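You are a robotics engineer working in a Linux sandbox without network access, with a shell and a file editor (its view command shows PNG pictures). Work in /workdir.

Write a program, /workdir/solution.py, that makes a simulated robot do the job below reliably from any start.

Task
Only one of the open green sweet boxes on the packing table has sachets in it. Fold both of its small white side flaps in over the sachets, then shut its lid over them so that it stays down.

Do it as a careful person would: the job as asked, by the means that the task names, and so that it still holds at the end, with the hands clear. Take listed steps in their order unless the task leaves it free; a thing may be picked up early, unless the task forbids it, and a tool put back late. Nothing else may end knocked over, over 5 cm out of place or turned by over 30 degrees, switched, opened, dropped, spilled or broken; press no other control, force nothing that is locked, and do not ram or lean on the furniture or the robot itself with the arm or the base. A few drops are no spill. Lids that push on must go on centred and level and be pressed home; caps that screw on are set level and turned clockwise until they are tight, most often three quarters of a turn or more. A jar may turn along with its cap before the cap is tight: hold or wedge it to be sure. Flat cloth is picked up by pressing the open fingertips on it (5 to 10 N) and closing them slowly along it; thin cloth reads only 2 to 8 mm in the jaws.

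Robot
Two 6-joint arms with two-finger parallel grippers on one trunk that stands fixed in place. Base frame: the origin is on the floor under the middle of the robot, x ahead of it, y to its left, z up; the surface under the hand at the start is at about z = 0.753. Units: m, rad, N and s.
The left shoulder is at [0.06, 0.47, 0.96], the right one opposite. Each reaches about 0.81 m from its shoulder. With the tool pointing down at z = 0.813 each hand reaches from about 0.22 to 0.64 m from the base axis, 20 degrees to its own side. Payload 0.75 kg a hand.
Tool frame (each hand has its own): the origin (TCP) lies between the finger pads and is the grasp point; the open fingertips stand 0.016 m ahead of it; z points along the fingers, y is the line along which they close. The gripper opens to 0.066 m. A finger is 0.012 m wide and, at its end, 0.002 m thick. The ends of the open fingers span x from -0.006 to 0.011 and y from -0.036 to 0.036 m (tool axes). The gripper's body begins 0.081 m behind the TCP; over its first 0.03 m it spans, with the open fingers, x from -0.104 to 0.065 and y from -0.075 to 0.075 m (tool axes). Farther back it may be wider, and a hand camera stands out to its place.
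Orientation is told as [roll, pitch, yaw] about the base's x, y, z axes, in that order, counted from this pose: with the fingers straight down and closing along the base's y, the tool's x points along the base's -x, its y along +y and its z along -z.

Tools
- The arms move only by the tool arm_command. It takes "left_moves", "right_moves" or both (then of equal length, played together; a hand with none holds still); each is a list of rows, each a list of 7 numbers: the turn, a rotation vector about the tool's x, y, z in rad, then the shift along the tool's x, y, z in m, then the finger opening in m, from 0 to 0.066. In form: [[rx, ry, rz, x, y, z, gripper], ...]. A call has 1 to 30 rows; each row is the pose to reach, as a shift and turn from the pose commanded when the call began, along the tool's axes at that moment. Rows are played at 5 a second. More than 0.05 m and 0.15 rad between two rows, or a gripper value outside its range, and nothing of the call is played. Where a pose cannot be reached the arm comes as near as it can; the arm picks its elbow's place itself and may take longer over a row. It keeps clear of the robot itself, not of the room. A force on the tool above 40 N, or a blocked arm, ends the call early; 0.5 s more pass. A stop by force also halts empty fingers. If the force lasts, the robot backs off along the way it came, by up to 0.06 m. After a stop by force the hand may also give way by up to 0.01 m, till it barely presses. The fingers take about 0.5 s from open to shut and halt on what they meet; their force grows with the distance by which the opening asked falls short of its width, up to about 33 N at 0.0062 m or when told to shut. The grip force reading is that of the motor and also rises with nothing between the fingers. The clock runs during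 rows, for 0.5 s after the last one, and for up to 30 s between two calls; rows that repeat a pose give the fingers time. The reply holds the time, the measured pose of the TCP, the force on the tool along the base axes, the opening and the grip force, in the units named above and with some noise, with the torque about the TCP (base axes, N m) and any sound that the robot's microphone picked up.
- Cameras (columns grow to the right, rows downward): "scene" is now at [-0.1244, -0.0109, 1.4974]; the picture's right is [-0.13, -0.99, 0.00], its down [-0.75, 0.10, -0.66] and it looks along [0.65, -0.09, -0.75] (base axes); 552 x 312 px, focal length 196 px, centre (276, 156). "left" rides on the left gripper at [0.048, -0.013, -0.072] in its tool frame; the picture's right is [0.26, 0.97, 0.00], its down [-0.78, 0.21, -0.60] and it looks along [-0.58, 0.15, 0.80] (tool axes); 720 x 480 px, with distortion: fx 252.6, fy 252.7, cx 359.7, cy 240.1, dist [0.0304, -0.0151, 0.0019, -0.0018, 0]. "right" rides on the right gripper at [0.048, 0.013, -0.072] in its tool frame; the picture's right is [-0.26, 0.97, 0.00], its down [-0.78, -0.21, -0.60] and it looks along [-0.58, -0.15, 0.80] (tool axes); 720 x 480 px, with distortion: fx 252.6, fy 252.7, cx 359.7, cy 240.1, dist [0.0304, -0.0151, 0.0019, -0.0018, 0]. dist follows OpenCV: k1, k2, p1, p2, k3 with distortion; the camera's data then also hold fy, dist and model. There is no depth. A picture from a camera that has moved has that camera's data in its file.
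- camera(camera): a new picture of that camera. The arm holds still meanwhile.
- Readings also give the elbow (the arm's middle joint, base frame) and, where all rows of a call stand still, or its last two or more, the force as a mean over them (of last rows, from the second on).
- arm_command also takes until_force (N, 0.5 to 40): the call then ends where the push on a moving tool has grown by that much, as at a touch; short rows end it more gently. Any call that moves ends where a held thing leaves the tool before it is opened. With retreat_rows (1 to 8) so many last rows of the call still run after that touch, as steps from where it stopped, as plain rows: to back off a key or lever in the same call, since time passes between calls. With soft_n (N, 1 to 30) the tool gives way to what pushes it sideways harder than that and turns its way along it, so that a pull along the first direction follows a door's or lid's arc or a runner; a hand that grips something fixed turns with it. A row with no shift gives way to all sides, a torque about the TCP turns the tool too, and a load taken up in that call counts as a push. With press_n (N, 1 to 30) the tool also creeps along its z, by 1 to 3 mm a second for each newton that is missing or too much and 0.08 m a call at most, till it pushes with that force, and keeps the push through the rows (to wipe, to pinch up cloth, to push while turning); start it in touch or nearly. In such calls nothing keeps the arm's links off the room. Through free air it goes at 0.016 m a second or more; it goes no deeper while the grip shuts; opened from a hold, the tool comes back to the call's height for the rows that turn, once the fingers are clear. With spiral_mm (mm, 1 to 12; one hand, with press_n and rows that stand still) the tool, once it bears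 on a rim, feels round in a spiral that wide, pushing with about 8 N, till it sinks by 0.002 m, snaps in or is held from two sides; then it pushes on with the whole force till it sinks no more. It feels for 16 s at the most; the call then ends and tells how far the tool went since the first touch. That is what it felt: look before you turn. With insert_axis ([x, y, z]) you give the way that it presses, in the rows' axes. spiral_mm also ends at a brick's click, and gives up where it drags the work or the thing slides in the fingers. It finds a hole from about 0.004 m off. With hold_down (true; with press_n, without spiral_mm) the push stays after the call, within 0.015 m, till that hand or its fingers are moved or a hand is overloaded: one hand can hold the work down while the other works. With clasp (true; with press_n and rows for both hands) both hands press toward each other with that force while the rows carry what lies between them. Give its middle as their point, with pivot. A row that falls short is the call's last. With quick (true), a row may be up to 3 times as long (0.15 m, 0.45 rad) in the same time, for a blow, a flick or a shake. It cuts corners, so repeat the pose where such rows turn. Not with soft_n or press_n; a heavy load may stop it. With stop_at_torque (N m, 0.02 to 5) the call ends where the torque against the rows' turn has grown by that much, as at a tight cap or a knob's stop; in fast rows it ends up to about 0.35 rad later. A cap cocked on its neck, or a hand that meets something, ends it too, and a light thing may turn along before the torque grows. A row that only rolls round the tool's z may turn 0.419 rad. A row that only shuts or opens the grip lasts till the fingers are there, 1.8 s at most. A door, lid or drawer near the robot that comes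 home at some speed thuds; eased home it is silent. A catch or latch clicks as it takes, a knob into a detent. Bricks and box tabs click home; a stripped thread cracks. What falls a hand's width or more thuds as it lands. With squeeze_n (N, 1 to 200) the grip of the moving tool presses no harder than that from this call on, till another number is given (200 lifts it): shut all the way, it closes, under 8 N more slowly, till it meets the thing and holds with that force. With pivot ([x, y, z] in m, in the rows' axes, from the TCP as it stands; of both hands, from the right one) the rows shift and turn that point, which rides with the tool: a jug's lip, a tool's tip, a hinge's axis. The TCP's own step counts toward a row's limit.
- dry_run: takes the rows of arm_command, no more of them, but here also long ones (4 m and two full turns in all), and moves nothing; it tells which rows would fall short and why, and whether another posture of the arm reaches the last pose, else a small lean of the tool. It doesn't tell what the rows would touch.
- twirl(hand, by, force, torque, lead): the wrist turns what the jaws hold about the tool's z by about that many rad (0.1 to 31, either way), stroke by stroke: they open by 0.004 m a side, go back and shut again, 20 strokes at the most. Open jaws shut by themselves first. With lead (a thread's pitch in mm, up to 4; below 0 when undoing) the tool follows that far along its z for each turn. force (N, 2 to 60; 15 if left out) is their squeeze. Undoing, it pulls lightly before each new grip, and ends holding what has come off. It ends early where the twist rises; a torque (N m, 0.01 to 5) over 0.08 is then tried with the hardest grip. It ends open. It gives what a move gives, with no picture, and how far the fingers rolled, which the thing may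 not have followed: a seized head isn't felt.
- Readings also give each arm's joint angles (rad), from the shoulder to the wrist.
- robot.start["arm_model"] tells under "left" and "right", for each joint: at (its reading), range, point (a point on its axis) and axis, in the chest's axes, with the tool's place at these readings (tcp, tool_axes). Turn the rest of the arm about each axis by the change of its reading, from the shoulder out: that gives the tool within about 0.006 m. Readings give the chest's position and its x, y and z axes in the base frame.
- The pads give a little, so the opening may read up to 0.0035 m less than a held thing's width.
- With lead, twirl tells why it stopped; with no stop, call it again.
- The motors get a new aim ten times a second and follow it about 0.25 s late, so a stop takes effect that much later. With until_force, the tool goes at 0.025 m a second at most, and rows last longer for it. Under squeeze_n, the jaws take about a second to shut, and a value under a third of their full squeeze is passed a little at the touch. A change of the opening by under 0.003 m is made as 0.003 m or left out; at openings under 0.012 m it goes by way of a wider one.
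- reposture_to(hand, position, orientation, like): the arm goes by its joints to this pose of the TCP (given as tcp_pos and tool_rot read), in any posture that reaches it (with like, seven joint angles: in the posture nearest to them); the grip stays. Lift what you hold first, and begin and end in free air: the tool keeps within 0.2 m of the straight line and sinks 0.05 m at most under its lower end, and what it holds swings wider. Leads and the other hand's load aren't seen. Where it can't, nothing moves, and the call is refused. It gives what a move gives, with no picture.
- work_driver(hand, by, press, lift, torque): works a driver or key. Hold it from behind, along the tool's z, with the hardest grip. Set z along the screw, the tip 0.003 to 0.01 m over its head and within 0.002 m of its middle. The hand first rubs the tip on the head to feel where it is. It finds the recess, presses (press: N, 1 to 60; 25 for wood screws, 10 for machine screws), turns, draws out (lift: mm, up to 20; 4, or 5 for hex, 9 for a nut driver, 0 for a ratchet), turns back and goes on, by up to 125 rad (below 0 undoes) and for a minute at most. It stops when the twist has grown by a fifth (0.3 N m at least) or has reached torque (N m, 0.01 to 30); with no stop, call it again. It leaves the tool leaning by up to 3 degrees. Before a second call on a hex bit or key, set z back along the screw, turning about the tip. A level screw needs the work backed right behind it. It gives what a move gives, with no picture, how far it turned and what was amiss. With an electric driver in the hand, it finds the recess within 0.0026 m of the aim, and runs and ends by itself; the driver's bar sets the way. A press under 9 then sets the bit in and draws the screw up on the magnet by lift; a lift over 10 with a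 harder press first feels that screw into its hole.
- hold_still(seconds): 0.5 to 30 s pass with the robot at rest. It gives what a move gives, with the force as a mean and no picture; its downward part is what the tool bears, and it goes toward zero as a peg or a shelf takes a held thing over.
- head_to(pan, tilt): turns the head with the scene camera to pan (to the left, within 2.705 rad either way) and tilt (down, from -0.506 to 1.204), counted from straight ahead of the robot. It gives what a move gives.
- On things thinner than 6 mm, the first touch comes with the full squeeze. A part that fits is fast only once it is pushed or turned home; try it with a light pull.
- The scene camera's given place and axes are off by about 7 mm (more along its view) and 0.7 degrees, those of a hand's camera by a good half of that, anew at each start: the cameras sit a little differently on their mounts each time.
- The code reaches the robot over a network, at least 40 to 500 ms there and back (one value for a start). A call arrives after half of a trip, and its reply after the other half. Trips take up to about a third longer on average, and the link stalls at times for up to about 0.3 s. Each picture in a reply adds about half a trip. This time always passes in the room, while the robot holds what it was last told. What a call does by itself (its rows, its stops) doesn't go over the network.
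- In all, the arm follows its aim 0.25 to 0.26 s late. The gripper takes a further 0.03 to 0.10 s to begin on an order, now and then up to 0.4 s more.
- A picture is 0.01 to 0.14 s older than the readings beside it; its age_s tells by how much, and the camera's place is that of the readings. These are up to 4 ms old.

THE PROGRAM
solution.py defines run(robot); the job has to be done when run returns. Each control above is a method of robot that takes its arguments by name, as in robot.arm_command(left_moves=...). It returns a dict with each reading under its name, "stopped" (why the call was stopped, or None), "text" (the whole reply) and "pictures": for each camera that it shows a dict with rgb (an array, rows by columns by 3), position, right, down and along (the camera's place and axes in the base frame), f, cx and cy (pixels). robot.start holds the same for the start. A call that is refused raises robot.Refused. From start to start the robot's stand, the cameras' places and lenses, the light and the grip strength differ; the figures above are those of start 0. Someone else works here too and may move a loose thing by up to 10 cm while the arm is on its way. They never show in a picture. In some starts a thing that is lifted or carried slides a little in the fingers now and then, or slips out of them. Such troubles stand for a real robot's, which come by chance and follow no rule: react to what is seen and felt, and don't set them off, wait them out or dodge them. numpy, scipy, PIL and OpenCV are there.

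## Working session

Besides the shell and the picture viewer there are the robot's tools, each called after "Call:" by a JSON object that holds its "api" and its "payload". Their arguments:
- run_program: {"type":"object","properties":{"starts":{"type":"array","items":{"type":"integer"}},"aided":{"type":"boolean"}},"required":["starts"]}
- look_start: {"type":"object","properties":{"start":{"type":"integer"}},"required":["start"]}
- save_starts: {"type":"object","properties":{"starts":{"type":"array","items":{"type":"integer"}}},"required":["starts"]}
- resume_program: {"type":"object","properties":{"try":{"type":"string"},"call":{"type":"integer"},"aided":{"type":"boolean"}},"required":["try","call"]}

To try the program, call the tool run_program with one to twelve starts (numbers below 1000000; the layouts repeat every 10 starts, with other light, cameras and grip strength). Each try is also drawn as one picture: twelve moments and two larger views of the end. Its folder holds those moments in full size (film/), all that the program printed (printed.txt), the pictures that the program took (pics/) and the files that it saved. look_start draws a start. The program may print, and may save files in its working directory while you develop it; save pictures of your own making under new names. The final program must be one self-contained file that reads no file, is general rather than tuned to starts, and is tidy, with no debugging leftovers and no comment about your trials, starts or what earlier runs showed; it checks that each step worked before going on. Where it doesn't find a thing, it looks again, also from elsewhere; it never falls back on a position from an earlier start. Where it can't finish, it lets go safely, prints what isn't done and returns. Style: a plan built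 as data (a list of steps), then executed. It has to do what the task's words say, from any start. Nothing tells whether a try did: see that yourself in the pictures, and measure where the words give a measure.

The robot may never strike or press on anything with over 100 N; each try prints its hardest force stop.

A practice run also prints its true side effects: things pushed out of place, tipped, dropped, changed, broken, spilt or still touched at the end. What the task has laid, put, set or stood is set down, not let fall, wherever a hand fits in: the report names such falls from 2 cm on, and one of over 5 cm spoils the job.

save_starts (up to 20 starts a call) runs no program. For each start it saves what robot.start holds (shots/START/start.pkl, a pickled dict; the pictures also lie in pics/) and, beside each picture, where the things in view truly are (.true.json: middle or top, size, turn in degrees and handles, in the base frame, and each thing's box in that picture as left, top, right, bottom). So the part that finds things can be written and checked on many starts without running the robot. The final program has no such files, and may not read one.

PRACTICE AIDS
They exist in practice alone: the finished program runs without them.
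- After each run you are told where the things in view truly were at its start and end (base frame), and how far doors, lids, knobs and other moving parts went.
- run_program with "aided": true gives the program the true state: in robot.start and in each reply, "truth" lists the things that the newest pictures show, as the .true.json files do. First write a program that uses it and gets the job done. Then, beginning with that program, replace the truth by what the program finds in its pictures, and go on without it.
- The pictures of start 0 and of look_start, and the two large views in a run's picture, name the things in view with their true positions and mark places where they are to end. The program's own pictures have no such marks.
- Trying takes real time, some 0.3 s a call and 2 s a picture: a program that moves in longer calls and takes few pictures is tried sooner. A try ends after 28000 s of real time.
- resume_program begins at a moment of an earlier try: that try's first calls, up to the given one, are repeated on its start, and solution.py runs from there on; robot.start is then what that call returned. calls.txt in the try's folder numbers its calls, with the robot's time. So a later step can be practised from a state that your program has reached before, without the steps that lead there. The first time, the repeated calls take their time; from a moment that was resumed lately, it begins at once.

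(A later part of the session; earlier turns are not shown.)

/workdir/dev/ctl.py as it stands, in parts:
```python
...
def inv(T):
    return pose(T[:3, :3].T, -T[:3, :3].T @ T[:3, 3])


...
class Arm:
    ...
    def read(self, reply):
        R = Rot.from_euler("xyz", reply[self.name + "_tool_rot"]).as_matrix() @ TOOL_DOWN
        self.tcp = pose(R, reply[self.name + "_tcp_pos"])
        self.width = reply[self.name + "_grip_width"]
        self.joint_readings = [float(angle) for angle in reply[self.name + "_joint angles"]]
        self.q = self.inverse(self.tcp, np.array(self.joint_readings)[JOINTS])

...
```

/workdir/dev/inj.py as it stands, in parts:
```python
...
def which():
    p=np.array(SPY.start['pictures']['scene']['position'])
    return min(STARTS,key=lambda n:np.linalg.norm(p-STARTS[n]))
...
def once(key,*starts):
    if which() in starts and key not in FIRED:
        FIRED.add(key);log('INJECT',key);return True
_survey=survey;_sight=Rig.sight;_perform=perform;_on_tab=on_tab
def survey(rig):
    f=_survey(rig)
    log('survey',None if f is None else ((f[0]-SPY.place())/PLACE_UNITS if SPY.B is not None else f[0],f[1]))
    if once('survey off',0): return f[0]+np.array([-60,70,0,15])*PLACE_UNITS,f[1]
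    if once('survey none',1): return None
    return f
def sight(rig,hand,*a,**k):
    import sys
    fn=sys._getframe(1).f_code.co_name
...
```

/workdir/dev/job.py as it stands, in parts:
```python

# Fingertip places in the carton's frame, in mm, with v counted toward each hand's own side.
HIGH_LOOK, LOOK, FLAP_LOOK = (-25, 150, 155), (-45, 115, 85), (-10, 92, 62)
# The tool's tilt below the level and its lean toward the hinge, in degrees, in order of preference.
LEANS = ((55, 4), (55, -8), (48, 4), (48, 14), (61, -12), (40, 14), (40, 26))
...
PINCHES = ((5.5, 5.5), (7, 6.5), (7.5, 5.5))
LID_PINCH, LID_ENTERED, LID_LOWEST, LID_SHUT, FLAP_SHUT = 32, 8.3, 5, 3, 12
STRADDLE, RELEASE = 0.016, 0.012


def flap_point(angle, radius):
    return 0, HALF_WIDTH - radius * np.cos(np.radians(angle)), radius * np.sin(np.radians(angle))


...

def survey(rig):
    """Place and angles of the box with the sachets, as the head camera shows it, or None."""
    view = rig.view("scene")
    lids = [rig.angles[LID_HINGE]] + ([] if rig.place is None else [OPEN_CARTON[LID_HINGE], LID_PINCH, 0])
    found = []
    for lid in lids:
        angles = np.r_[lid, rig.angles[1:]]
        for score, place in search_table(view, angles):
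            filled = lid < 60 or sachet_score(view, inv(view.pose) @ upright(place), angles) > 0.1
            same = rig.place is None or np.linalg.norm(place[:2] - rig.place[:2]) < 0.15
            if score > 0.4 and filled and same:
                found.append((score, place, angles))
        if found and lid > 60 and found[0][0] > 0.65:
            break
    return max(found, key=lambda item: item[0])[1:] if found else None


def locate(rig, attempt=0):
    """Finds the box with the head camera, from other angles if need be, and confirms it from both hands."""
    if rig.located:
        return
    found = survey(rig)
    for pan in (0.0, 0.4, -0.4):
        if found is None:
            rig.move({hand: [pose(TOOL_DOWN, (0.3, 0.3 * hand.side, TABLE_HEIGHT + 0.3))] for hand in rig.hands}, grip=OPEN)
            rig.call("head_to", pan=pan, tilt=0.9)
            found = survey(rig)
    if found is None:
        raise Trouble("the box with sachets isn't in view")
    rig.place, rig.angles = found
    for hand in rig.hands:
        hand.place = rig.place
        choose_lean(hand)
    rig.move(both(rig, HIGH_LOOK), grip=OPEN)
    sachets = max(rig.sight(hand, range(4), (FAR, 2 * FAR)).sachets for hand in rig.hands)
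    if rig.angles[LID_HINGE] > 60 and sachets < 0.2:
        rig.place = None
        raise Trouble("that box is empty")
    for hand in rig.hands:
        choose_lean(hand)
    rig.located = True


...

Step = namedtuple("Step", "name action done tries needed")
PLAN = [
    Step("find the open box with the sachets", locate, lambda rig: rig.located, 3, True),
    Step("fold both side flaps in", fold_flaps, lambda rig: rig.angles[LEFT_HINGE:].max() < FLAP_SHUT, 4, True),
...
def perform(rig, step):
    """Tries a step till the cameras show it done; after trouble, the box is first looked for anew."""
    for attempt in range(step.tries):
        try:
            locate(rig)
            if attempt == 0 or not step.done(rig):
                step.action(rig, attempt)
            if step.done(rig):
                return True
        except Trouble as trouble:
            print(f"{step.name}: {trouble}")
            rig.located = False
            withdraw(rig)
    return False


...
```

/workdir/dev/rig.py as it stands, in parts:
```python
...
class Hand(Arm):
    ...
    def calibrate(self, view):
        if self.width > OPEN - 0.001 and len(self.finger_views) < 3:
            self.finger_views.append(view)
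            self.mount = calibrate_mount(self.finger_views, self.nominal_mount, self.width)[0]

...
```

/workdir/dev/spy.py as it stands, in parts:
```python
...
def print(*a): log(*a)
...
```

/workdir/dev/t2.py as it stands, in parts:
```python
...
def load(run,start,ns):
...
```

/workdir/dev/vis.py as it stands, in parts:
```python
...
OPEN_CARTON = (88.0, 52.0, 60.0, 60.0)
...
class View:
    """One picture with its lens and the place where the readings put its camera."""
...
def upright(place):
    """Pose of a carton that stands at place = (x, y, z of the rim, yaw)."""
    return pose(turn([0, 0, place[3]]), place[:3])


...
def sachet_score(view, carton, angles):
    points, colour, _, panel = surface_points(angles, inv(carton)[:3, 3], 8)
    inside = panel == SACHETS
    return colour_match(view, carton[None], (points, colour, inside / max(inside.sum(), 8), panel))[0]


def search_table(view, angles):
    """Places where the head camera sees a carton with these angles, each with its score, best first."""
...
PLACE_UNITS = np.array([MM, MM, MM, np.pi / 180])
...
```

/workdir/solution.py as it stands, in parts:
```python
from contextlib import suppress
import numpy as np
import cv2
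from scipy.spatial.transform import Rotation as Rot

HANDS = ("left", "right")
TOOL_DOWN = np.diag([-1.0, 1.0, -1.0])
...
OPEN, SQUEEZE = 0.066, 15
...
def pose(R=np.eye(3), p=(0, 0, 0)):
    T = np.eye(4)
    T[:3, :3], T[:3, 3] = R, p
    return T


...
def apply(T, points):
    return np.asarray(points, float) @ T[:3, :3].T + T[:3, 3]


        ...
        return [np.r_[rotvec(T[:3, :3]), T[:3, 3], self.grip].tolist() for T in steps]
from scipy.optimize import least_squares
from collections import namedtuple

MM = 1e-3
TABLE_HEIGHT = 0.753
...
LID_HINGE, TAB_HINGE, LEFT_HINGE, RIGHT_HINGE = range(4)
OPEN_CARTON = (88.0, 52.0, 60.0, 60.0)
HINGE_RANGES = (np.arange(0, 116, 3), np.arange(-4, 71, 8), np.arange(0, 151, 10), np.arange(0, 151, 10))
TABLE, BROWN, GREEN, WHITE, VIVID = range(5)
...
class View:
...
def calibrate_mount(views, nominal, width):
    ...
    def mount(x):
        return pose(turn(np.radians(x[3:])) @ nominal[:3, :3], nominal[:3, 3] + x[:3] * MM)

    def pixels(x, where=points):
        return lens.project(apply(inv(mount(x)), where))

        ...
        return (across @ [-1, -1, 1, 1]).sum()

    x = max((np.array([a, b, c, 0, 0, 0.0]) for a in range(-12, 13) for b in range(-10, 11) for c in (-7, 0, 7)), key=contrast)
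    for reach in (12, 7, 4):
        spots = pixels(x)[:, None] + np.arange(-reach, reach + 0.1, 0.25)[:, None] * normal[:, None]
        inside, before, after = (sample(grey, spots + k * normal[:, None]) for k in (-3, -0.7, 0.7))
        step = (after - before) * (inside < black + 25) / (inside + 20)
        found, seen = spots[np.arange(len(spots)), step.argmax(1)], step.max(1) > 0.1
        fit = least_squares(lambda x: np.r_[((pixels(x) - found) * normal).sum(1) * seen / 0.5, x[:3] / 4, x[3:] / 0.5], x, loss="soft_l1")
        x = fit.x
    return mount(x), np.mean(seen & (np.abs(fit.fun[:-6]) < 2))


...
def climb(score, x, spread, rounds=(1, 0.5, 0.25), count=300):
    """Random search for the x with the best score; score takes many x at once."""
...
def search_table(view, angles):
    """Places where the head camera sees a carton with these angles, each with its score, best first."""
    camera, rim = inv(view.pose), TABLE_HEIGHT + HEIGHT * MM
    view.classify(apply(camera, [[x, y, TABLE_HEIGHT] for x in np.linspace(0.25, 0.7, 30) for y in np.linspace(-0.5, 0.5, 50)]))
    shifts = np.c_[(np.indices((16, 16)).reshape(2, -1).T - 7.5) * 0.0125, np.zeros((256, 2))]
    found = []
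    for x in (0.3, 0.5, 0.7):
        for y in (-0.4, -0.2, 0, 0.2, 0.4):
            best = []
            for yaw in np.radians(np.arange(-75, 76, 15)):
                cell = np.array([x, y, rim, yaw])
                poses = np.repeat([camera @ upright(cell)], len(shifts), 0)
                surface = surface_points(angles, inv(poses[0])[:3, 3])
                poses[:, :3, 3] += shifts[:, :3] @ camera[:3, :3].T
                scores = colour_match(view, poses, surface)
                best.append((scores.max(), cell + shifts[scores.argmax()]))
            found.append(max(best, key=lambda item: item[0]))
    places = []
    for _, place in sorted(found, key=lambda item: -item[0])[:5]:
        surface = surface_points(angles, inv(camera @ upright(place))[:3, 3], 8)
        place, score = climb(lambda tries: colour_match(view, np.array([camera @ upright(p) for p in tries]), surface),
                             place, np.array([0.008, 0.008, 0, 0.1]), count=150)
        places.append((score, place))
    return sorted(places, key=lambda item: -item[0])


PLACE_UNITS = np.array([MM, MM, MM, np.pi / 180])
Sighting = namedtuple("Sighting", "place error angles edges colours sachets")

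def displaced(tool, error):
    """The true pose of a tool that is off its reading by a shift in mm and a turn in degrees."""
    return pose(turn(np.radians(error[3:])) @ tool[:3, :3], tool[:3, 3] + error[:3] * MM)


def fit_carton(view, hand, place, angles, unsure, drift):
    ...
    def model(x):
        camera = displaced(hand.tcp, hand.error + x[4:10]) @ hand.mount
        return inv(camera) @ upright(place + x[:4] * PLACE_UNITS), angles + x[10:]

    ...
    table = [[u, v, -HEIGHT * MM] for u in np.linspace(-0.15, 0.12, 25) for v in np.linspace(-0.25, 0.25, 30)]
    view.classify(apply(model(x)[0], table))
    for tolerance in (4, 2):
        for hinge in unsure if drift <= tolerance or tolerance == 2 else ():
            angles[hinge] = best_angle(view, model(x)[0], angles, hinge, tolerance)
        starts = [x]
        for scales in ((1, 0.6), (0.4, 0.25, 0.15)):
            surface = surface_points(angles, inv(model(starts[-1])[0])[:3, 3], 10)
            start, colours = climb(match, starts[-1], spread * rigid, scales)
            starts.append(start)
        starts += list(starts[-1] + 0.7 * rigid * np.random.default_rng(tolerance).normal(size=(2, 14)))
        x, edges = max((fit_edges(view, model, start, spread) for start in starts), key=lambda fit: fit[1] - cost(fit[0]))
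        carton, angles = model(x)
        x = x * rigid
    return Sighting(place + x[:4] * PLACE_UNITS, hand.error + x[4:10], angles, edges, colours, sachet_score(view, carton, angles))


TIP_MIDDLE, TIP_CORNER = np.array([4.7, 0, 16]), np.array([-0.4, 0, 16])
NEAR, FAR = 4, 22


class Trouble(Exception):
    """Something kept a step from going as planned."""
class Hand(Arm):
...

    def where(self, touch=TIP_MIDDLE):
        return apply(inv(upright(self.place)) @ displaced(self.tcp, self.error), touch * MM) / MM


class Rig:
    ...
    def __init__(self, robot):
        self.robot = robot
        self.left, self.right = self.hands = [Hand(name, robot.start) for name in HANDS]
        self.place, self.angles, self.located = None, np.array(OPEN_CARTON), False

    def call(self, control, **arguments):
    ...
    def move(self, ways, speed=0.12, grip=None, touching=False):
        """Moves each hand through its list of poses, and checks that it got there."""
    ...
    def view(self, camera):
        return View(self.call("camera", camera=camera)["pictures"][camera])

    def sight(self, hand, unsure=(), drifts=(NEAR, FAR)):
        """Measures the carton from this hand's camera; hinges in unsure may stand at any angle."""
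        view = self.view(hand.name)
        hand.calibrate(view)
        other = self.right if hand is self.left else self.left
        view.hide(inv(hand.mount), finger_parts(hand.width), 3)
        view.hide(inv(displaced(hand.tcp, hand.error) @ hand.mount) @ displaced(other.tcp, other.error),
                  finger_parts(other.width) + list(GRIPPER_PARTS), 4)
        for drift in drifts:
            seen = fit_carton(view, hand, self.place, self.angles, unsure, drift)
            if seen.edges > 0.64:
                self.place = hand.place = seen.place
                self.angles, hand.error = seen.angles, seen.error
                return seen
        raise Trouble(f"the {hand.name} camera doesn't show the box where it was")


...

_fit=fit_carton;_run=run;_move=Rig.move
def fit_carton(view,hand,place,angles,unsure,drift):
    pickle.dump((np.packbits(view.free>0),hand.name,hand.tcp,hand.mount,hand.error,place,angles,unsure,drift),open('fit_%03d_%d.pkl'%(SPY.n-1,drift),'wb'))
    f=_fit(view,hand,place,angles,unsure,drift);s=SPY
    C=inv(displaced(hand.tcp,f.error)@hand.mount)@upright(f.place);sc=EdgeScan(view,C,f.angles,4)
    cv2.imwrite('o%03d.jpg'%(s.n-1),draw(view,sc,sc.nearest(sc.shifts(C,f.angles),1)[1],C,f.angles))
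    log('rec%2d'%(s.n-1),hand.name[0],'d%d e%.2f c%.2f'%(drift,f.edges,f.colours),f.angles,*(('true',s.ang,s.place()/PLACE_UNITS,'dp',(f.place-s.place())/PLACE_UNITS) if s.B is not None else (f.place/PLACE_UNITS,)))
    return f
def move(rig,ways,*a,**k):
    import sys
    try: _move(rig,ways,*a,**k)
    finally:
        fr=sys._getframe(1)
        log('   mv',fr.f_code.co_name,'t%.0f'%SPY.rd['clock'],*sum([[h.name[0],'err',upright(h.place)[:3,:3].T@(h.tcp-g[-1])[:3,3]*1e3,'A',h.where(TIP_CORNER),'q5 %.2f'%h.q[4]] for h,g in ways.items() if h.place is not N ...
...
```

```bash
cd /workdir && cat > dev/t8.py <<'E'
import sys,glob,pickle,types,json
exec(''.join(open(f'/workdir/dev/{n}.py').read() for n in('ctl','vis')))
np.set_printoptions(precision=0,suppress=True,linewidth=200)
for n in range(int(sys.argv[1]),20,2):
    st=pickle.load(open(f'/workdir/shots/{n}/start.pkl','rb'))
    T=sum([json.load(open(f)) if isinstance(json.load(open(f)),list) else json.load(open(f)).get('things',[]) for f in glob.glob(f'/workdir/shots/{n}/pics/*.true.json')],[])
    lid=[o for o in T if o['name']=='left packed box lid'][0];ax=np.array(lid['axis']);u=np.array([ax[1],-ax[0],0])
    pl=np.r_[np.array(lid['pivot'])-.054*u,np.arctan2(u[1],u[0])]
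    out=[]
    for c in('scene','left','right'):
        v=View(st['pictures'][c]);a=np.array(OPEN_CARTON)
        f=[(s,p,sachet_score(v,inv(v.pose)@upright(p),a)) for s,p in search_table(v,a)]
        s,p,k=f[0];wrong=[x[0] for x in f if np.linalg.norm(x[1][:2]-pl[:2])>.06 and x[2]>.1]
        out.append('%s %.2f k%.2f %s w%.2f'%(c[0],s,k,((p-pl)/PLACE_UNITS)[[0,1,3]],max(wrong+[0])))
    print(n,*out,sep=' | ')
E
(OMP_NUM_THREADS=1 python3 dev/t8.py 0 > /tmp/a.txt &  OMP_NUM_THREADS=1 python3 dev/t8.py 1 > /tmp/b.txt; wait); cat /tmp/a.txt /tmp/b.txt
```

```text
0 | s 0.78 k0.62 [-5. 11. -2.] w0.15 | l 0.31 k0.99 [ 22. -15.  93.] w0.00 | r 0.38 k0.96 [ 5.  7. -4.] w0.00
2 | s 0.72 k0.75 [ 9. 10. -1.] w0.06 | l 0.40 k0.47 [ -4. -18.   4.] w0.00 | r 0.33 k0.91 [20. -8.  0.] w0.00
4 | s 0.73 k0.55 [-0. -2.  1.] w0.00 | l 0.37 k0.80 [  6. -13.  -2.] w0.00 | r 0.44 k0.78 [ 22. -11.  -1.] w0.00
6 | s 0.77 k0.70 [-15.   4.  -2.] w0.00 | l 0.10 k0.00 [ 115. -342.   29.] w0.00 | r 0.30 k0.82 [-0. 13. -1.] w0.00
8 | s 0.77 k0.69 [-9.  5.  2.] w0.05 | l 0.26 k0.52 [ 3. 23.  1.] w0.00 | r 0.40 k1.00 [  2. -13.  -2.] w0.00
10 | s 0.79 k0.73 [-0.  7.  0.] w0.05 | l 0.20 k0.89 [ 19. -26.  87.] w0.08 | r 0.44 k0.67 [ 4.  1. -3.] w0.00
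12 | s 0.82 k0.68 [37. 13. -4.] w0.00 | l 0.29 k0.46 [  7. -20.   3.] w0.00 | r 0.40 k0.49 [29. -1. -2.] w0.00
14 | s 0.84 k0.65 [-7.  9. -2.] w0.00 | l 0.42 k0.80 [ 6. -4. -1.] w0.00 | r 0.37 k0.62 [ 20. -15.  -1.] w0.15
16 | s 0.79 k0.78 [-3. -3. -1.] w0.03 | l 0.39 k0.17 [ 12. -21.  -0.] w0.00 | r 0.49 k1.01 [-1. 10. -2.] w0.07
18 | s 0.83 k0.68 [-1. -4. -1.] w0.06 | l 0.33 k0.51 [10. 13.  1.] w0.00 | r 0.44 k0.98 [14. -4. -2.] w0.00
1 | s 0.75 k0.76 [ 5. 16. -2.] w0.10 | l 0.60 k0.98 [-15.  -5.  -0.] w0.00 | r 0.08 k0.07 [-40.  -4.  18.] w0.00
3 | s 0.76 k0.69 [-3. 14. -0.] w0.00 | l 0.37 k0.93 [ 9. -2. -2.] w0.00 | r 0.60 k1.00 [-5. -5.  4.] w0.00
5 | s 0.84 k0.79 [20. -9. -2.] w0.00 | l 0.63 k0.99 [-4. -6.  3.] w0.23 | r 0.51 k0.85 [ 6. -8. -2.] w0.00
7 | s 0.83 k0.72 [6. 7. 0.] w0.00 | l 0.44 k0.60 [-3.  4.  3.] w0.00 | r 0.52 k0.70 [-2.  4. -6.] w0.00
9 | s 0.76 k0.68 [-5.  4. -2.] w0.00 | l 0.50 k1.01 [-17.  -9.  -0.] w0.00 | r 0.46 k0.81 [-17.  13.  -1.] w0.04
11 | s 0.79 k0.61 [ 3. -2. -1.] w0.22 | l 0.27 k0.00 [-202.  381.  -70.] w0.05 | r 0.35 k0.90 [-18.  -8.   2.] w0.00
13 | s 0.81 k0.86 [-0.  2. -1.] w0.00 | l 0.36 k0.77 [ 6.  3. -3.] w0.00 | r 0.31 k0.93 [1. 1. 3.] w0.00
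15 | s 0.73 k0.61 [ 1. -1. -2.] w0.00 | l 0.55 k0.81 [-5. -8.  3.] w0.00 | r 0.40 k1.01 [ 1. -4.  0.] w0.00
17 | s 0.80 k0.70 [14. 13.  1.] w0.04 | l 0.24 k0.50 [-1.  3. -2.] w0.11 | r 0.51 k0.71 [-5.  9. -5.] w0.00
19 | s 0.85 k0.77 [ 20. -10.  -2.] w0.03 | l 0.62 k0.97 [-7. -7.  2.] w0.00 | r 0.50 k0.79 [-16.  11.  -1.] w0.00
```

```bash
cd /workdir && python3 - <<'E'
def edit(name,*pairs):
    s=open(f'dev/{name}.py').read()
    for a,b in pairs:
        assert s.count(a)==1,(name,a,s.count(a))
        s=s.replace(a,b)
    open(f'dev/{name}.py','w').write(s)
edit('ctl',('''from contextlib import suppress
import numpy as np
import cv2
from scipy.spatial.transform import Rotation as Rot

''','''"""Folds in both side flaps of the sweet box that holds sachets, then shuts its lid.

The box is found by fitting a model of the carton to the pictures. Each hand measures it anew with
its own camera before it works, which also takes out the error of that hand's readings.
"""
from collections import namedtuple
from contextlib import suppress

import cv2
import numpy as np
from scipy.optimize import least_squares
from scipy.spatial.transform import Rotation as Rot


# ---------------------------------------------------------------- Poses and arms

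'''))
edit('vis',('''from scipy.optimize import least_squares
from collections import namedtuple

''','''

# ---------------------------------------------------------------- The carton and how it is seen

'''),
("    return mount(x), np.mean(seen & (np.abs(fit.fun[:-6]) < 2))\n","    return mount(x)\n"),
('''        fit = least_squares(lambda x: np.r_[((pixels(x) - found) * normal).sum(1) * seen / 0.5, x[:3] / 4, x[3:] / 0.5], x, loss="soft_l1")
        x = fit.x
''','''        x = least_squares(lambda x: np.r_[((pixels(x) - found) * normal).sum(1) * seen / 0.5, x[:3] / 4, x[3:] / 0.5],
                          x, loss="soft_l1").x
'''),
("HINGE_RANGES =","HINGE_STOPS = (-0.5, -15, -2, -2)\nHINGE_RANGES ="),
("PLACE_UNITS), angles + x[10:]","PLACE_UNITS), np.maximum(angles + x[10:], HINGE_STOPS)"),
("place error angles edges colours sachets","place error angles edges sachets"),
('''            start, colours = climb(match, starts[-1], spread * rigid, scales)
            starts.append(start)
''','''            starts.append(climb(match, starts[-1], spread * rigid, scales)[0])
'''),
("angles, edges, colours, sachet_score","angles, edges, sachet_score"),
("Places where the head camera sees a carton","Places on the table where the view shows a carton"),
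)
edit('rig',('''

TIP_MIDDLE, TIP_CORNER =''','''

# ---------------------------------------------------------------- The robot

# Points of the shut fingertips in the tool frame, in mm.
TIP_MIDDLE, TIP_CORNER ='''),
("NEAR, FAR = 4, 22\n","# How far the carton is taken to have drifted since it was last seen, in mm.\nNEAR, FAR = 4, 22\n"),
('''
    def where(self, touch=TIP_MIDDLE):
        return apply(inv(upright(self.place)) @ displaced(self.tcp, self.error), touch * MM) / MM
''',''),
("        self.place, self.angles, self.located = None, np.array(OPEN_CARTON), False\n","        self.place, self.angles = None, np.array(OPEN_CARTON)\n        self.last_seen, self.located = None, False\n"),
("self.place = hand.place = seen.place","self.place = self.last_seen = hand.place = seen.place"),
)
s=open('dev/job.py').read()
old=s[s.index("def survey(rig):"):s.index("    rig.place, rig.angles = found")]
edit('job',(old,'''def look_around(rig, afresh):
    """Pictures of the table: from the head as it stands, then, with the hands set aside, from other places."""
    if not afresh:
        yield rig.view("scene")
    rig.move({hand: [pose(TOOL_DOWN, (0.3, 0.3 * hand.side, TABLE_HEIGHT + 0.3))] for hand in rig.hands}, grip=OPEN)
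    for pan in (0.0, 0.4, -0.4):
        rig.call("head_to", pan=pan, tilt=0.9)
        yield rig.view("scene")
    for hand in rig.hands:
        yield rig.view(hand.name)


def survey(rig, view):
    """Place and angles of the box with the sachets, or None. Once its lid hides them, it is known by its place."""
    known = rig.last_seen is not None
    found = []
    for lid in [rig.angles[LID_HINGE]] + known * [OPEN_CARTON[LID_HINGE], LID_PINCH, 0]:
        angles = np.r_[lid, rig.angles[1:]]
        for score, place in search_table(view, angles):
            filled = lid < 60 or sachet_score(view, inv(view.pose) @ upright(place), angles) > 0.1
            same = not known or np.linalg.norm(place[:2] - rig.last_seen[:2]) < 0.15
            if score > 0.35 and filled and same:
                found.append((score, place, angles))
        if found and lid > 60 and found[0][0] > 0.65:
            break
    return max(found, key=lambda item: item[0])[1:] if found else None


def locate(rig, attempt):
    """Finds the box on the table, unless its place is sure, and confirms it from both hands."""
    if rig.located:
        return
    found = next(filter(None, (survey(rig, view) for view in look_around(rig, attempt > 1))), None)
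    if found is None:
        raise Trouble("the box with sachets isn't in view")
'''),
('''        rig.place = None
        raise Trouble("that box is empty")''','''        rig.last_seen = None
        raise Trouble("that box is empty")'''),
("            locate(rig)\n","            locate(rig, attempt)\n"),
("lambda rig: rig.located, 3, True","lambda rig: rig.located, 4, True"),
('''

# Fingertip places''','''

# ---------------------------------------------------------------- The steps

# Fingertip places'''),
('Step = namedtuple(','# ---------------------------------------------------------------- The plan\n\nStep = namedtuple('),
('''def flap_point(angle, radius):
''','''def flap_point(angle, radius):
    """The point at that distance from the hinge of a side flap that is open by angle degrees."""
'''),
("LID_PINCH, LID_ENTERED, LID_LOWEST, LID_SHUT, FLAP_SHUT = 32, 8.3, 5, 3, 12\n","# Lid angles at which the tab is pinched, has entered the box, and below which the pinching hand is never sent.\nLID_PINCH, LID_ENTERED, LID_LOWEST = 32, 8.3, 5\nLID_SHUT, FLAP_SHUT = 3, 12\n"),
)
edit('spy',("'d%d e%.2f c%.2f'%(drift,f.edges,f.colours)","'d%d e%.2f c%.2f'%(drift,f.edges,f.sachets)"),
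("_fit=fit_carton;","Hand.where=lambda self,touch=TIP_MIDDLE: apply(inv(upright(self.place)) @ displaced(self.tcp, self.error), touch * MM) / MM\n_fit=fit_carton;"))
s=open('dev/inj.py').read()
s=s.replace("def survey(rig):\n    f=_survey(rig)","def survey(rig,view):\n    f=_survey(rig,view)")
s=s.replace("    if once('survey none',1): return None\n","    if once('survey none',1): return None\n    if which() in(4,5) and view.grey.shape[1]<700: return None\n    if once('survey wrong',8): return f[0]+np.array([0,170,0,0])*PLACE_UNITS,f[1]\n")
open('dev/inj.py','w').write(s)
E
cat dev/{ctl,vis,rig,job,spy,inj}.py > solution.py; python3 -m py_compile solution.py; cat dev/{ctl,vis,rig,job}.py > /tmp/final.py; python3 -m pyflakes /tmp/final.py 2>&1 | head; awk 'length>130' /tmp/final.py | wc -l; wc -l /tmp/final.py
```

```text
python3.13: No module named pyflakes
1
948 /tmp/final.py
```

Call:
{"api": "run_program", "payload": {"starts": [4,5,8,2], "aided": true}}

```text
start 4: the program crashed; ended at 34 s after 13 calls; force stops 0; side effects: none; picture: runs/024_start4/film.png
truly, at the start (base frame, m): left packed box left dust flap middle [0.398, 0.125, 0.821], turned to 60.0 degrees (shut 0.0, open 150.0); left packed box right dust flap middle [0.378, -0.005, 0.821], turned to 60.0 degrees (shut 0.0, open 150.0); left packed box lid middle [0.437, 0.052, 0.865], turned to 88.0 degrees (shut 0.0, open 115.0); left packed box tuck flap middle [0.429, 0.054, 0.924], turned to 62.1 degrees (shut 10.0, open 80.0); right packed box left dust flap middle [0.431, -0.091, 0.81], turned to -0.0 degrees (shut 0.0, open 150.0); right packed box tuck flap middle [0.407, -0.168, 0.802], turned to 10.0 degrees (shut 10.0, open 80.0); right packed box lid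 middle [0.454, -0.146, 0.811], turned to -0.0 degrees (shut 0.0, open 115.0); packed sweet box middle [0.385, 0.06, 0.778], turned -98.0 degrees; sweet sachet middle [0.388, 0.06, 0.767], turned -8.0 degrees; sweet sachet middle [0.388, 0.06, 0.761], turned -8.0 degrees; sweet sachet middle [0.387, 0.07, 0.756], turned -8.0 degrees; sweet sachet middle [0.386, 0.08, 0.75], turned -8.0 degrees; packed sweet box middle [0.454, -0.146, 0.778], turned -65.0 degrees; tuck flap middle [0.42, 0.377, 0.745], turned to -0.3 degrees (shut 0.0, open 90.0); tuck flap middle [0.42, 0.381, 0.746], turned to -0.3 degrees (shut 0.0, open 90.0); tuck flap middle [0.365, 0.424, 0.752], turned to -0.0 degrees (shut 0.0, open 90.0)
truly, at the end (base frame, m): left packed box left dust flap middle [0.398, 0.125, 0.821], turned to 60.0 degrees (shut 0.0, open 150.0); left packed box right dust flap middle [0.378, -0.005, 0.821], turned to 60.0 degrees (shut 0.0, open 150.0); left packed box lid middle [0.437, 0.052, 0.865], turned to 88.0 degrees (shut 0.0, open 115.0); left packed box tuck flap middle [0.429, 0.054, 0.924], turned to 62.1 degrees (shut 10.0, open 80.0); right packed box left dust flap middle [0.431, -0.091, 0.81], turned to -0.0 degrees (shut 0.0, open 150.0); right packed box tuck flap middle [0.407, -0.168, 0.802], turned to 10.0 degrees (shut 10.0, open 80.0); right packed box lid middle [0.454, -0.146, 0.811], turned to -0.0 degrees (shut 0.0, open 115.0); packed sweet box middle [0.454, -0.146, 0.778], turned -65.0 degrees; packed sweet box middle [0.385, 0.06, 0.778], turned -98.0 degrees; sweet sachet middle [0.388, 0.06, 0.767], turned -8.0 degrees; sweet sachet middle [0.386, 0.08, 0.75], turned -8.0 degrees; sweet sachet middle [0.387, 0.07, 0.756], turned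 -8.0 degrees; sweet sachet middle [0.388, 0.06, 0.761], turned -8.0 degrees; tuck flap middle [0.42, 0.377, 0.745], turned to -0.3 degrees (shut 0.0, open 90.0); tuck flap middle [0.42, 0.381, 0.746], turned to -0.3 degrees (shut 0.0, open 90.0); tuck flap middle [0.365, 0.424, 0.752], turned to -0.0 degrees (shut 0.0, open 90.0)
truly, parts that move: left packed box left dust flap turns from 0 (shut) to 150 (open) degrees: 60 at the start, 60 to 60 on the way, 60 at the end; left packed box right dust flap turns from 0 (shut) to 150 (open) degrees: 60 at the start, 60 to 60 on the way, 60 at the end; left packed box lid turns from 0 (shut) to 115 (open) degrees: 88 at the start, 88 to 88 on the way, 88 at the end; left packed box tuck flap turns from 10 (shut) to 80 (open) degrees: 62.1 at the start, 62.1 to 62.1 on the way, 62.1 at the end; right packed box left dust flap turns from 0 (shut) to 150 (open) degrees: -0 at the start, -0 to -0 on the way, -0 at the end; right packed box tuck flap turns from 10 (shut) to 80 (open) degrees: 10 at the start, 10 to 10 on the way, 10 at the end; right packed box lid turns from 0 (shut) to 115 (open) degrees: -0 at the start, -0 to -0 on the way, -0 at the end; tuck flap turns from 0 (shut) to 90 (open) degrees: -0.3 at the start, -0.3 to -0.3 on the way, -0.3 at the end
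Traceback (most recent call last):
  File "solution.py", line 1010, in run
    SPY=Spy(robot);_run(SPY)
                   ~~~~^^^^^
  File "solution.py", line 941, in run
    if perform(rig, step):
       ~~~~~~~^^^^^^^^^^^
  File "solution.py", line 1048, in perform
    return _perform(rig,step)
  File "solution.py", line 926, in perform
    locate(rig, attempt)
    ~~~~~~^^^^^^^^^^^^^^
  File "solution.py", line 767, in locate
    sachets = max(rig.sight(hand, range(4), (FAR, 2 * FAR)).sachets for hand in rig.hands)
  File "solution.py", line 767, in <genexpr>
    sachets = max(rig.sight(hand, range(4), (FAR, 2 * FAR)).sachets for hand in rig.hands)
                  ~~~~~~~~~^^^^^^^^^^^^^^^^^^^^^^^^^^^^^^^^
  File "solution.py", line 1038, in sight
    r=_sight(rig,hand,*a,**k)
  File "solution.py", line 675, in sight
    view.hide(inv(hand.mount), finger_parts(hand.width), 3)
              ~~~^^^^^^^^^^^^
  File "solution.py", line 45, in inv
    return pose(T[:3, :3].T, -T[:3, :3].T @ T[:3, 3])
                ~^^^^^^^^
IndexError: too many indices for array: array is 1-dimensional, but 2 were indexed

start 5: the program crashed; ended at 29 s after 13 calls; force stops 0; side effects: none; picture: runs/024_start5/film.png
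truly, at the start (base frame, m): left packed box left dust flap middle [0.384, 0.045, 0.834], turned to 60.0 degrees (shut 0.0, open 150.0); left packed box right dust flap middle [0.35, -0.082, 0.834], turned to 60.0 degrees (shut 0.0, open 150.0); left packed box lid middle [0.414, -0.031, 0.877], turned to 88.0 degrees (shut 0.0, open 115.0); left packed box tuck flap middle [0.407, -0.029, 0.937], turned to 62.1 degrees (shut 10.0, open 80.0); right packed box left dust flap middle [0.393, -0.174, 0.822], turned to -0.0 degrees (shut 0.0, open 150.0); right packed box lid middle [0.41, -0.231, 0.824], turned to -0.0 degrees (shut 0.0, open 115.0); right packed box tuck flap middle [0.361, -0.247, 0.814], turned to 10.0 degrees (shut 10.0, open 80.0); packed sweet box middle [0.409, -0.231, 0.79], turned -71.0 degrees; packed sweet box middle [0.364, -0.018, 0.79], turned -105.0 degrees; sweet sachet middle [0.367, -0.019, 0.779], turned -15.0 degrees; sweet sachet middle [0.367, -0.019, 0.774], turned -15.0 degrees; sweet sachet middle [0.367, -0.009, 0.768], turned -15.0 degrees; sweet sachet middle [0.367, 0.001, 0.762], turned -15.0 degrees; sweet sachet middle [0.524, -0.288, 0.76], turned 147.0 degrees; tape hub middle [0.463, -0.442, 0.829], turned -166.0 degrees; tape roll middle [0.463, -0.442, 0.829], turned -166.0 degrees
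truly, at the end (base frame, m): left packed box left dust flap middle [0.384, 0.045, 0.834], turned to 60.0 degrees (shut 0.0, open 150.0); left packed box right dust flap middle [0.35, -0.082, 0.834], turned to 60.0 degrees (shut 0.0, open 150.0); left packed box lid middle [0.414, -0.031, 0.877], turned to 88.0 degrees (shut 0.0, open 115.0); left packed box tuck flap middle [0.407, -0.029, 0.937], turned to 62.1 degrees (shut 10.0, open 80.0); right packed box left dust flap middle [0.393, -0.174, 0.822], turned to -0.0 degrees (shut 0.0, open 150.0); right packed box tuck flap middle [0.361, -0.247, 0.814], turned to 10.0 degrees (shut 10.0, open 80.0); right packed box lid middle [0.41, -0.231, 0.824], turned to -0.0 degrees (shut 0.0, open 115.0); packed sweet box middle [0.409, -0.231, 0.79], turned -71.0 degrees; packed sweet box middle [0.364, -0.018, 0.79], turned -105.0 degrees; sweet sachet middle [0.367, -0.019, 0.779], turned -15.0 degrees; sweet sachet middle [0.367, 0.001, 0.762], turned -15.0 degrees; sweet sachet middle [0.367, -0.009, 0.768], turned -15.0 degrees; sweet sachet middle [0.367, -0.019, 0.774], turned -15.0 degrees; tuck flap middle [0.434, 0.293, 0.758], turned to -0.3 degrees (shut 0.0, open 90.0); tuck flap middle [0.435, 0.297, 0.758], turned to -0.3 degrees (shut 0.0, open 90.0); tuck flap middle [0.385, 0.346, 0.764], turned to -0.0 degrees (shut 0.0, open 90.0)
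truly, parts that move: left packed box left dust flap turns from 0 (shut) to 150 (open) degrees: 60 at the start, 60 to 60 on the way, 60 at the end; left packed box right dust flap turns from 0 (shut) to 150 (open) degrees: 60 at the start, 60 to 60 on the way, 60 at the end; left packed box lid turns from 0 (shut) to 115 (open) degrees: 88 at the start, 88 to 88 on the way, 88 at the end; left packed box tuck flap turns from 10 (shut) to 80 (open) degrees: 62.1 at the start, 62.1 to 62.1 on the way, 62.1 at the end; right packed box left dust flap turns from 0 (shut) to 150 (open) degrees: -0 at the start, -0 to -0 on the way, -0 at the end; right packed box lid turns from 0 (shut) to 115 (open) degrees: -0 at the start, -0 to -0 on the way, -0 at the end; right packed box tuck flap turns from 10 (shut) to 80 (open) degrees: 10 at the start, 10 to 10 on the way, 10 at the end; tuck flap turns from 0 (shut) to 90 (open) degrees: -0 at the start, -0 to -0 on the way, -0 at the end
Traceback (most recent call last):
  File "solution.py", line 1010, in run
    SPY=Spy(robot);_run(SPY)
                   ~~~~^^^^^
  File "solution.py", line 941, in run
    if perform(rig, step):
       ~~~~~~~^^^^^^^^^^^
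  File "solution.py", line 1048, in perform
    return _perform(rig,step)
  File "solution.py", line 926, in perform
    locate(rig, attempt)
    ~~~~~~^^^^^^^^^^^^^^
  File "solution.py", line 767, in locate
    sachets = max(rig.sight(hand, range(4), (FAR, 2 * FAR)).sachets for hand in rig.hands)
  File "solution.py", line 767, in <genexpr>
    sachets = max(rig.sight(hand, range(4), (FAR, 2 * FAR)).sachets for hand in rig.hands)
                  ~~~~~~~~~^^^^^^^^^^^^^^^^^^^^^^^^^^^^^^^^
  File "solution.py", line 1038, in sight
    r=_sight(rig,hand,*a,**k)
  File "solution.py", line 675, in sight
    view.hide(inv(hand.mount), finger_parts(hand.width), 3)
              ~~~^^^^^^^^^^^^
  File "solution.py", line 45, in inv
    return pose(T[:3, :3].T, -T[:3, :3].T @ T[:3, 3])
                ~^^^^^^^^
IndexError: too many indices for array: array is 1-dimensional, but 2 were indexed

start 8: the program crashed; ended at 10 s after 5 calls; force stops 0; side effects: none; picture: runs/024_start8/film.png
truly, at the start (base frame, m): left packed box left dust flap middle [0.414, 0.103, 0.823], turned to 60.0 degrees (shut 0.0, open 150.0); left packed box right dust flap middle [0.387, -0.026, 0.823], turned to 60.0 degrees (shut 0.0, open 150.0); left packed box lid middle [0.449, 0.028, 0.866], turned to 88.0 degrees (shut 0.0, open 115.0); left packed box tuck flap middle [0.441, 0.03, 0.926], turned to 62.1 degrees (shut 10.0, open 80.0); right packed box left dust flap middle [0.434, -0.115, 0.811], turned to -0.0 degrees (shut 0.0, open 150.0); right packed box tuck flap middle [0.406, -0.19, 0.803], turned to 10.0 degrees (shut 10.0, open 80.0); right packed box lid middle [0.455, -0.171, 0.813], turned to -0.0 degrees (shut 0.0, open 115.0); packed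 sweet box middle [0.398, 0.039, 0.779], turned -102.0 degrees; sweet sachet middle [0.4, 0.039, 0.769], turned -12.0 degrees; sweet sachet middle [0.4, 0.039, 0.763], turned -12.0 degrees; packed sweet box middle [0.454, -0.171, 0.779], turned -68.0 degrees; sweet sachet middle [0.4, 0.049, 0.757], turned -12.0 degrees; sweet sachet middle [0.4, 0.059, 0.751], turned -12.0 degrees; sweet sachet middle [0.619, -0.107, 0.755], turned -48.0 degrees; sweet sachet middle [0.572, -0.223, 0.749], turned 150.0 degrees; sweet sachet middle [0.63, -0.017, 0.767], turned -65.0 degrees
truly, at the end (base frame, m): left packed box left dust flap middle [0.414, 0.103, 0.823], turned to 60.0 degrees (shut 0.0, open 150.0); left packed box right dust flap middle [0.387, -0.026, 0.823], turned to 60.0 degrees (shut 0.0, open 150.0); left packed box lid middle [0.449, 0.028, 0.866], turned to 88.0 degrees (shut 0.0, open 115.0); left packed box tuck flap middle [0.441, 0.03, 0.926], turned to 62.1 degrees (shut 10.0, open 80.0); packed sweet box middle [0.398, 0.039, 0.779], turned -102.0 degrees; sweet sachet middle [0.4, 0.039, 0.769], turned -12.0 degrees; sweet sachet middle [0.4, 0.039, 0.763], turned -12.0 degrees; sweet sachet middle [0.4, 0.049, 0.757], turned -12.0 degrees; tuck flap middle [0.4, 0.403, 0.753], turned to -0.0 degrees (shut 0.0, open 90.0); tuck flap middle [0.419, 0.41, 0.752], turned to 0.0 degrees (shut 0.0, open 90.0); sweet sachet middle [0.4, 0.059, 0.751], turned -12.0 degrees; tuck flap middle [0.415, 0.402, 0.749], turned to 0.0 degrees (shut 0.0, open 90.0); lid panel middle [0.426, 0.447, 0.755], turned to 0.4 degrees (shut 0.0, open 90.0); tuck flap middle [0.452, 0.357, 0.748], turned to -0.3 degrees (shut 0.0, open 90.0); lid panel middle [0.453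, 0.408, 0.748], turned to 0.8 degrees (shut 0.0, open 90.0); lid panel middle [0.451, 0.404, 0.747], turned to 0.4 degrees (shut 0.0, open 90.0)
truly, parts that move: left packed box left dust flap turns from 0 (shut) to 150 (open) degrees: 60 at the start, 60 to 60 on the way, 60 at the end; left packed box right dust flap turns from 0 (shut) to 150 (open) degrees: 60 at the start, 60 to 60 on the way, 60 at the end; left packed box lid turns from 0 (shut) to 115 (open) degrees: 88 at the start, 88 to 88 on the way, 88 at the end; left packed box tuck flap turns from 10 (shut) to 80 (open) degrees: 62.1 at the start, 62.1 to 62.1 on the way, 62.1 at the end; right packed box left dust flap turns from 0 (shut) to 150 (open) degrees: -0 at the start, -0 to -0 on the way, -0 at the end; right packed box tuck flap turns from 10 (shut) to 80 (open) degrees: 10 at the start, 10 to 10 on the way, 10 at the end; right packed box lid turns from 0 (shut) to 115 (open) degrees: -0 at the start, -0 to -0 on the way, -0 at the end; tuck flap turns from 0 (shut) to 90 (open) degrees: -0 at the start, -0 to -0 on the way, -0 at the end
Traceback (most recent call last):
  File "solution.py", line 1010, in run
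    SPY=Spy(robot);_run(SPY)
                   ~~~~^^^^^
  File "solution.py", line 941, in run
    if perform(rig, step):
       ~~~~~~~^^^^^^^^^^^
  File "solution.py", line 1048, in perform
    return _perform(rig,step)
  File "solution.py", line 926, in perform
    locate(rig, attempt)
    ~~~~~~^^^^^^^^^^^^^^
  File "solution.py", line 767, in locate
    sachets = max(rig.sight(hand, range(4), (FAR, 2 * FAR)).sachets for hand in rig.hands)
  File "solution.py", line 767, in <genexpr>
    sachets = max(rig.sight(hand, range(4), (FAR, 2 * FAR)).sachets for hand in rig.hands)
                  ~~~~~~~~~^^^^^^^^^^^^^^^^^^^^^^^^^^^^^^^^
  File "solution.py", line 1038, in sight
    r=_sight(rig,hand,*a,**k)
  File "solution.py", line 675, in sight
    view.hide(inv(hand.mount), finger_parts(hand.width), 3)
              ~~~^^^^^^^^^^^^
  File "solution.py", line 45, in inv
    return pose(T[:3, :3].T, -T[:3, :3].T @ T[:3, 3])
                ~^^^^^^^^
IndexError: too many indices for array: array is 1-dimensional, but 2 were indexed

start 2: the program crashed; ended at 8 s after 5 calls; force stops 0; side effects: none; picture: runs/024_start2/film.png
truly, at the start (base frame, m): left packed box left dust flap middle [0.427, 0.022, 0.824], turned to 60.0 degrees (shut 0.0, open 150.0); left packed box right dust flap middle [0.403, -0.107, 0.824], turned to 60.0 degrees (shut 0.0, open 150.0); left packed box lid middle [0.463, -0.051, 0.868], turned to 88.0 degrees (shut 0.0, open 115.0); left packed box tuck flap middle [0.455, -0.05, 0.928], turned to 62.1 degrees (shut 10.0, open 80.0); right packed box left dust flap middle [0.452, -0.195, 0.813], turned to -0.0 degrees (shut 0.0, open 150.0); right packed box tuck flap middle [0.425, -0.271, 0.805],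 turned to 10.0 degrees (shut 10.0, open 80.0); right packed box lid middle [0.473, -0.25, 0.815], turned to -0.0 degrees (shut 0.0, open 115.0); packed sweet box middle [0.473, -0.251, 0.781], turned -67.0 degrees; packed sweet box middle [0.412, -0.042, 0.781], turned -101.0 degrees; sweet sachet middle [0.414, -0.042, 0.77], turned -10.0 degrees; sweet sachet middle [0.414, -0.042, 0.765], turned -10.0 degrees; sweet sachet middle [0.414, -0.032, 0.759], turned -10.0 degrees; sweet sachet middle [0.413, -0.022, 0.753], turned -10.0 degrees; tape roll middle [0.542, -0.457, 0.82], turned -161.0 degrees; tape dispenser middle [0.513, -0.467, 0.794], turned -71.0 degrees; sweet sachet middle [0.591, -0.3, 0.751], turned 151.0 degrees
truly, at the end (base frame, m): left packed box left dust flap middle [0.427, 0.022, 0.824], turned to 60.0 degrees (shut 0.0, open 150.0); left packed box right dust flap middle [0.403, -0.107, 0.824], turned to 60.0 degrees (shut 0.0, open 150.0); left packed box lid middle [0.463, -0.051, 0.868], turned to 88.0 degrees (shut 0.0, open 115.0); left packed box tuck flap middle [0.455, -0.05, 0.928], turned to 62.1 degrees (shut 10.0, open 80.0); right packed box left dust flap middle [0.452, -0.195, 0.813], turned to -0.0 degrees (shut 0.0, open 150.0); right packed box tuck flap middle [0.425, -0.271, 0.805], turned to 10.0 degrees (shut 10.0, open 80.0); right packed box lid middle [0.473, -0.25, 0.815], turned to -0.0 degrees (shut 0.0, open 115.0); packed sweet box middle [0.473, -0.251, 0.781], turned -67.0 degrees; packed sweet box middle [0.412, -0.042, 0.781], turned -101.0 degrees; sweet sachet middle [0.414, -0.042, 0.77], turned -10.0 degrees; tuck flap middle [0.459, 0.273, 0.749], turned to -0.3 degrees (shut 0.0, open 90.0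); sweet sachet middle [0.414, -0.042, 0.765], turned -10.0 degrees; sweet sachet middle [0.413, -0.022, 0.753], turned -10.0 degrees; tuck flap middle [0.459, 0.277, 0.749], turned to -0.3 degrees (shut 0.0, open 90.0); sweet sachet middle [0.414, -0.032, 0.759], turned -10.0 degrees; tuck flap middle [0.406, 0.322, 0.755], turned to -0.0 degrees (shut 0.0, open 90.0)
truly, parts that move: left packed box left dust flap turns from 0 (shut) to 150 (open) degrees: 60 at the start, 60 to 60 on the way, 60 at the end; left packed box right dust flap turns from 0 (shut) to 150 (open) degrees: 60 at the start, 60 to 60 on the way, 60 at the end; left packed box lid turns from 0 (shut) to 115 (open) degrees: 88 at the start, 88 to 88 on the way, 88 at the end; left packed box tuck flap turns from 10 (shut) to 80 (open) degrees: 62.1 at the start, 62.1 to 62.1 on the way, 62.1 at the end; right packed box left dust flap turns from 0 (shut) to 150 (open) degrees: -0 at the start, -0 to -0 on the way, -0 at the end; right packed box tuck flap turns from 10 (shut) to 80 (open) degrees: 10 at the start, 10 to 10 on the way, 10 at the end; right packed box lid turns from 0 (shut) to 115 (open) degrees: -0 at the start, -0 to -0 on the way, -0 at the end; tuck flap turns from 0 (shut) to 90 (open) degrees: -0.3 at the start, -0.3 to -0.3 on the way, -0.3 at the end
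Traceback (most recent call last):
  File "solution.py", line 1010, in run
    SPY=Spy(robot);_run(SPY)
                   ~~~~^^^^^
  File "solution.py", line 941, in run
    if perform(rig, step):
       ~~~~~~~^^^^^^^^^^^
  File "solution.py", line 1048, in perform
    return _perform(rig,step)
  File "solution.py", line 926, in perform
    locate(rig, attempt)
    ~~~~~~^^^^^^^^^^^^^^
  File "solution.py", line 767, in locate
    sachets = max(rig.sight(hand, range(4), (FAR, 2 * FAR)).sachets for hand in rig.hands)
  File "solution.py", line 767, in <genexpr>
    sachets = max(rig.sight(hand, range(4), (FAR, 2 * FAR)).sachets for hand in rig.hands)
                  ~~~~~~~~~^^^^^^^^^^^^^^^^^^^^^^^^^^^^^^^^
  File "solution.py", line 1038, in sight
    r=_sight(rig,hand,*a,**k)
  File "solution.py", line 675, in sight
    view.hide(inv(hand.mount), finger_parts(hand.width), 3)
              ~~~^^^^^^^^^^^^
  File "solution.py", line 45, in inv
    return pose(T[:3, :3].T, -T[:3, :3].T @ T[:3, 3])
                ~^^^^^^^^
IndexError: too many indices for array: array is 1-dimensional, but 2 were indexed
```

```bash
cd /workdir && sed -i 's/self.nominal_mount, self.width)\[0\]/self.nominal_mount, self.width)/' dev/rig.py && grep -n calibrate_mount dev/{rig,vis,job}.py; grep -h -e survey -e INJECT runs/024_start{4,5,8}/log.txt; cat dev/{ctl,vis,rig,job,spy,inj}.py > solution.py; python3 -m py_compile solution.py
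```

```text
dev/rig.py:30:            self.mount = calibrate_mount(self.finger_views, self.nominal_mount, self.width)
dev/vis.py:165:def calibrate_mount(views, nominal, width):
survey (array([-1.6, -2.8,  7.6,  3.9]), array([88., 52., 60., 60.]))
survey (array([-4.4, -5.2,  7.6,  0.3]), array([88., 52., 60., 60.]))
survey (array([-3.6, -0.7,  7.6,  1. ]), array([88., 52., 60., 60.]))
survey (array([-10.6, -10.9,   7.6,  -0.4]), array([88., 52., 60., 60.]))
survey (array([-0. , -5.8,  7.6, -0.3]), array([88., 52., 60., 60.]))
survey (array([18.5, -8.9, -5.1, -1.4]), array([88., 52., 60., 60.]))
survey (array([23.9, -8.9, -5.1,  1.9]), array([88., 52., 60., 60.]))
survey (array([25.5, -6.1, -5.1,  0.2]), array([88., 52., 60., 60.]))
survey (array([21.1, -8.4, -5.1, -1. ]), array([88., 52., 60., 60.]))
survey (array([  9. , -14.9,  -5.1,   4.8]), array([88., 52., 60., 60.]))
survey (array([-8.7,  5.5,  5.9,  1.6]), array([88., 52., 60., 60.]))
INJECT survey wrong
```

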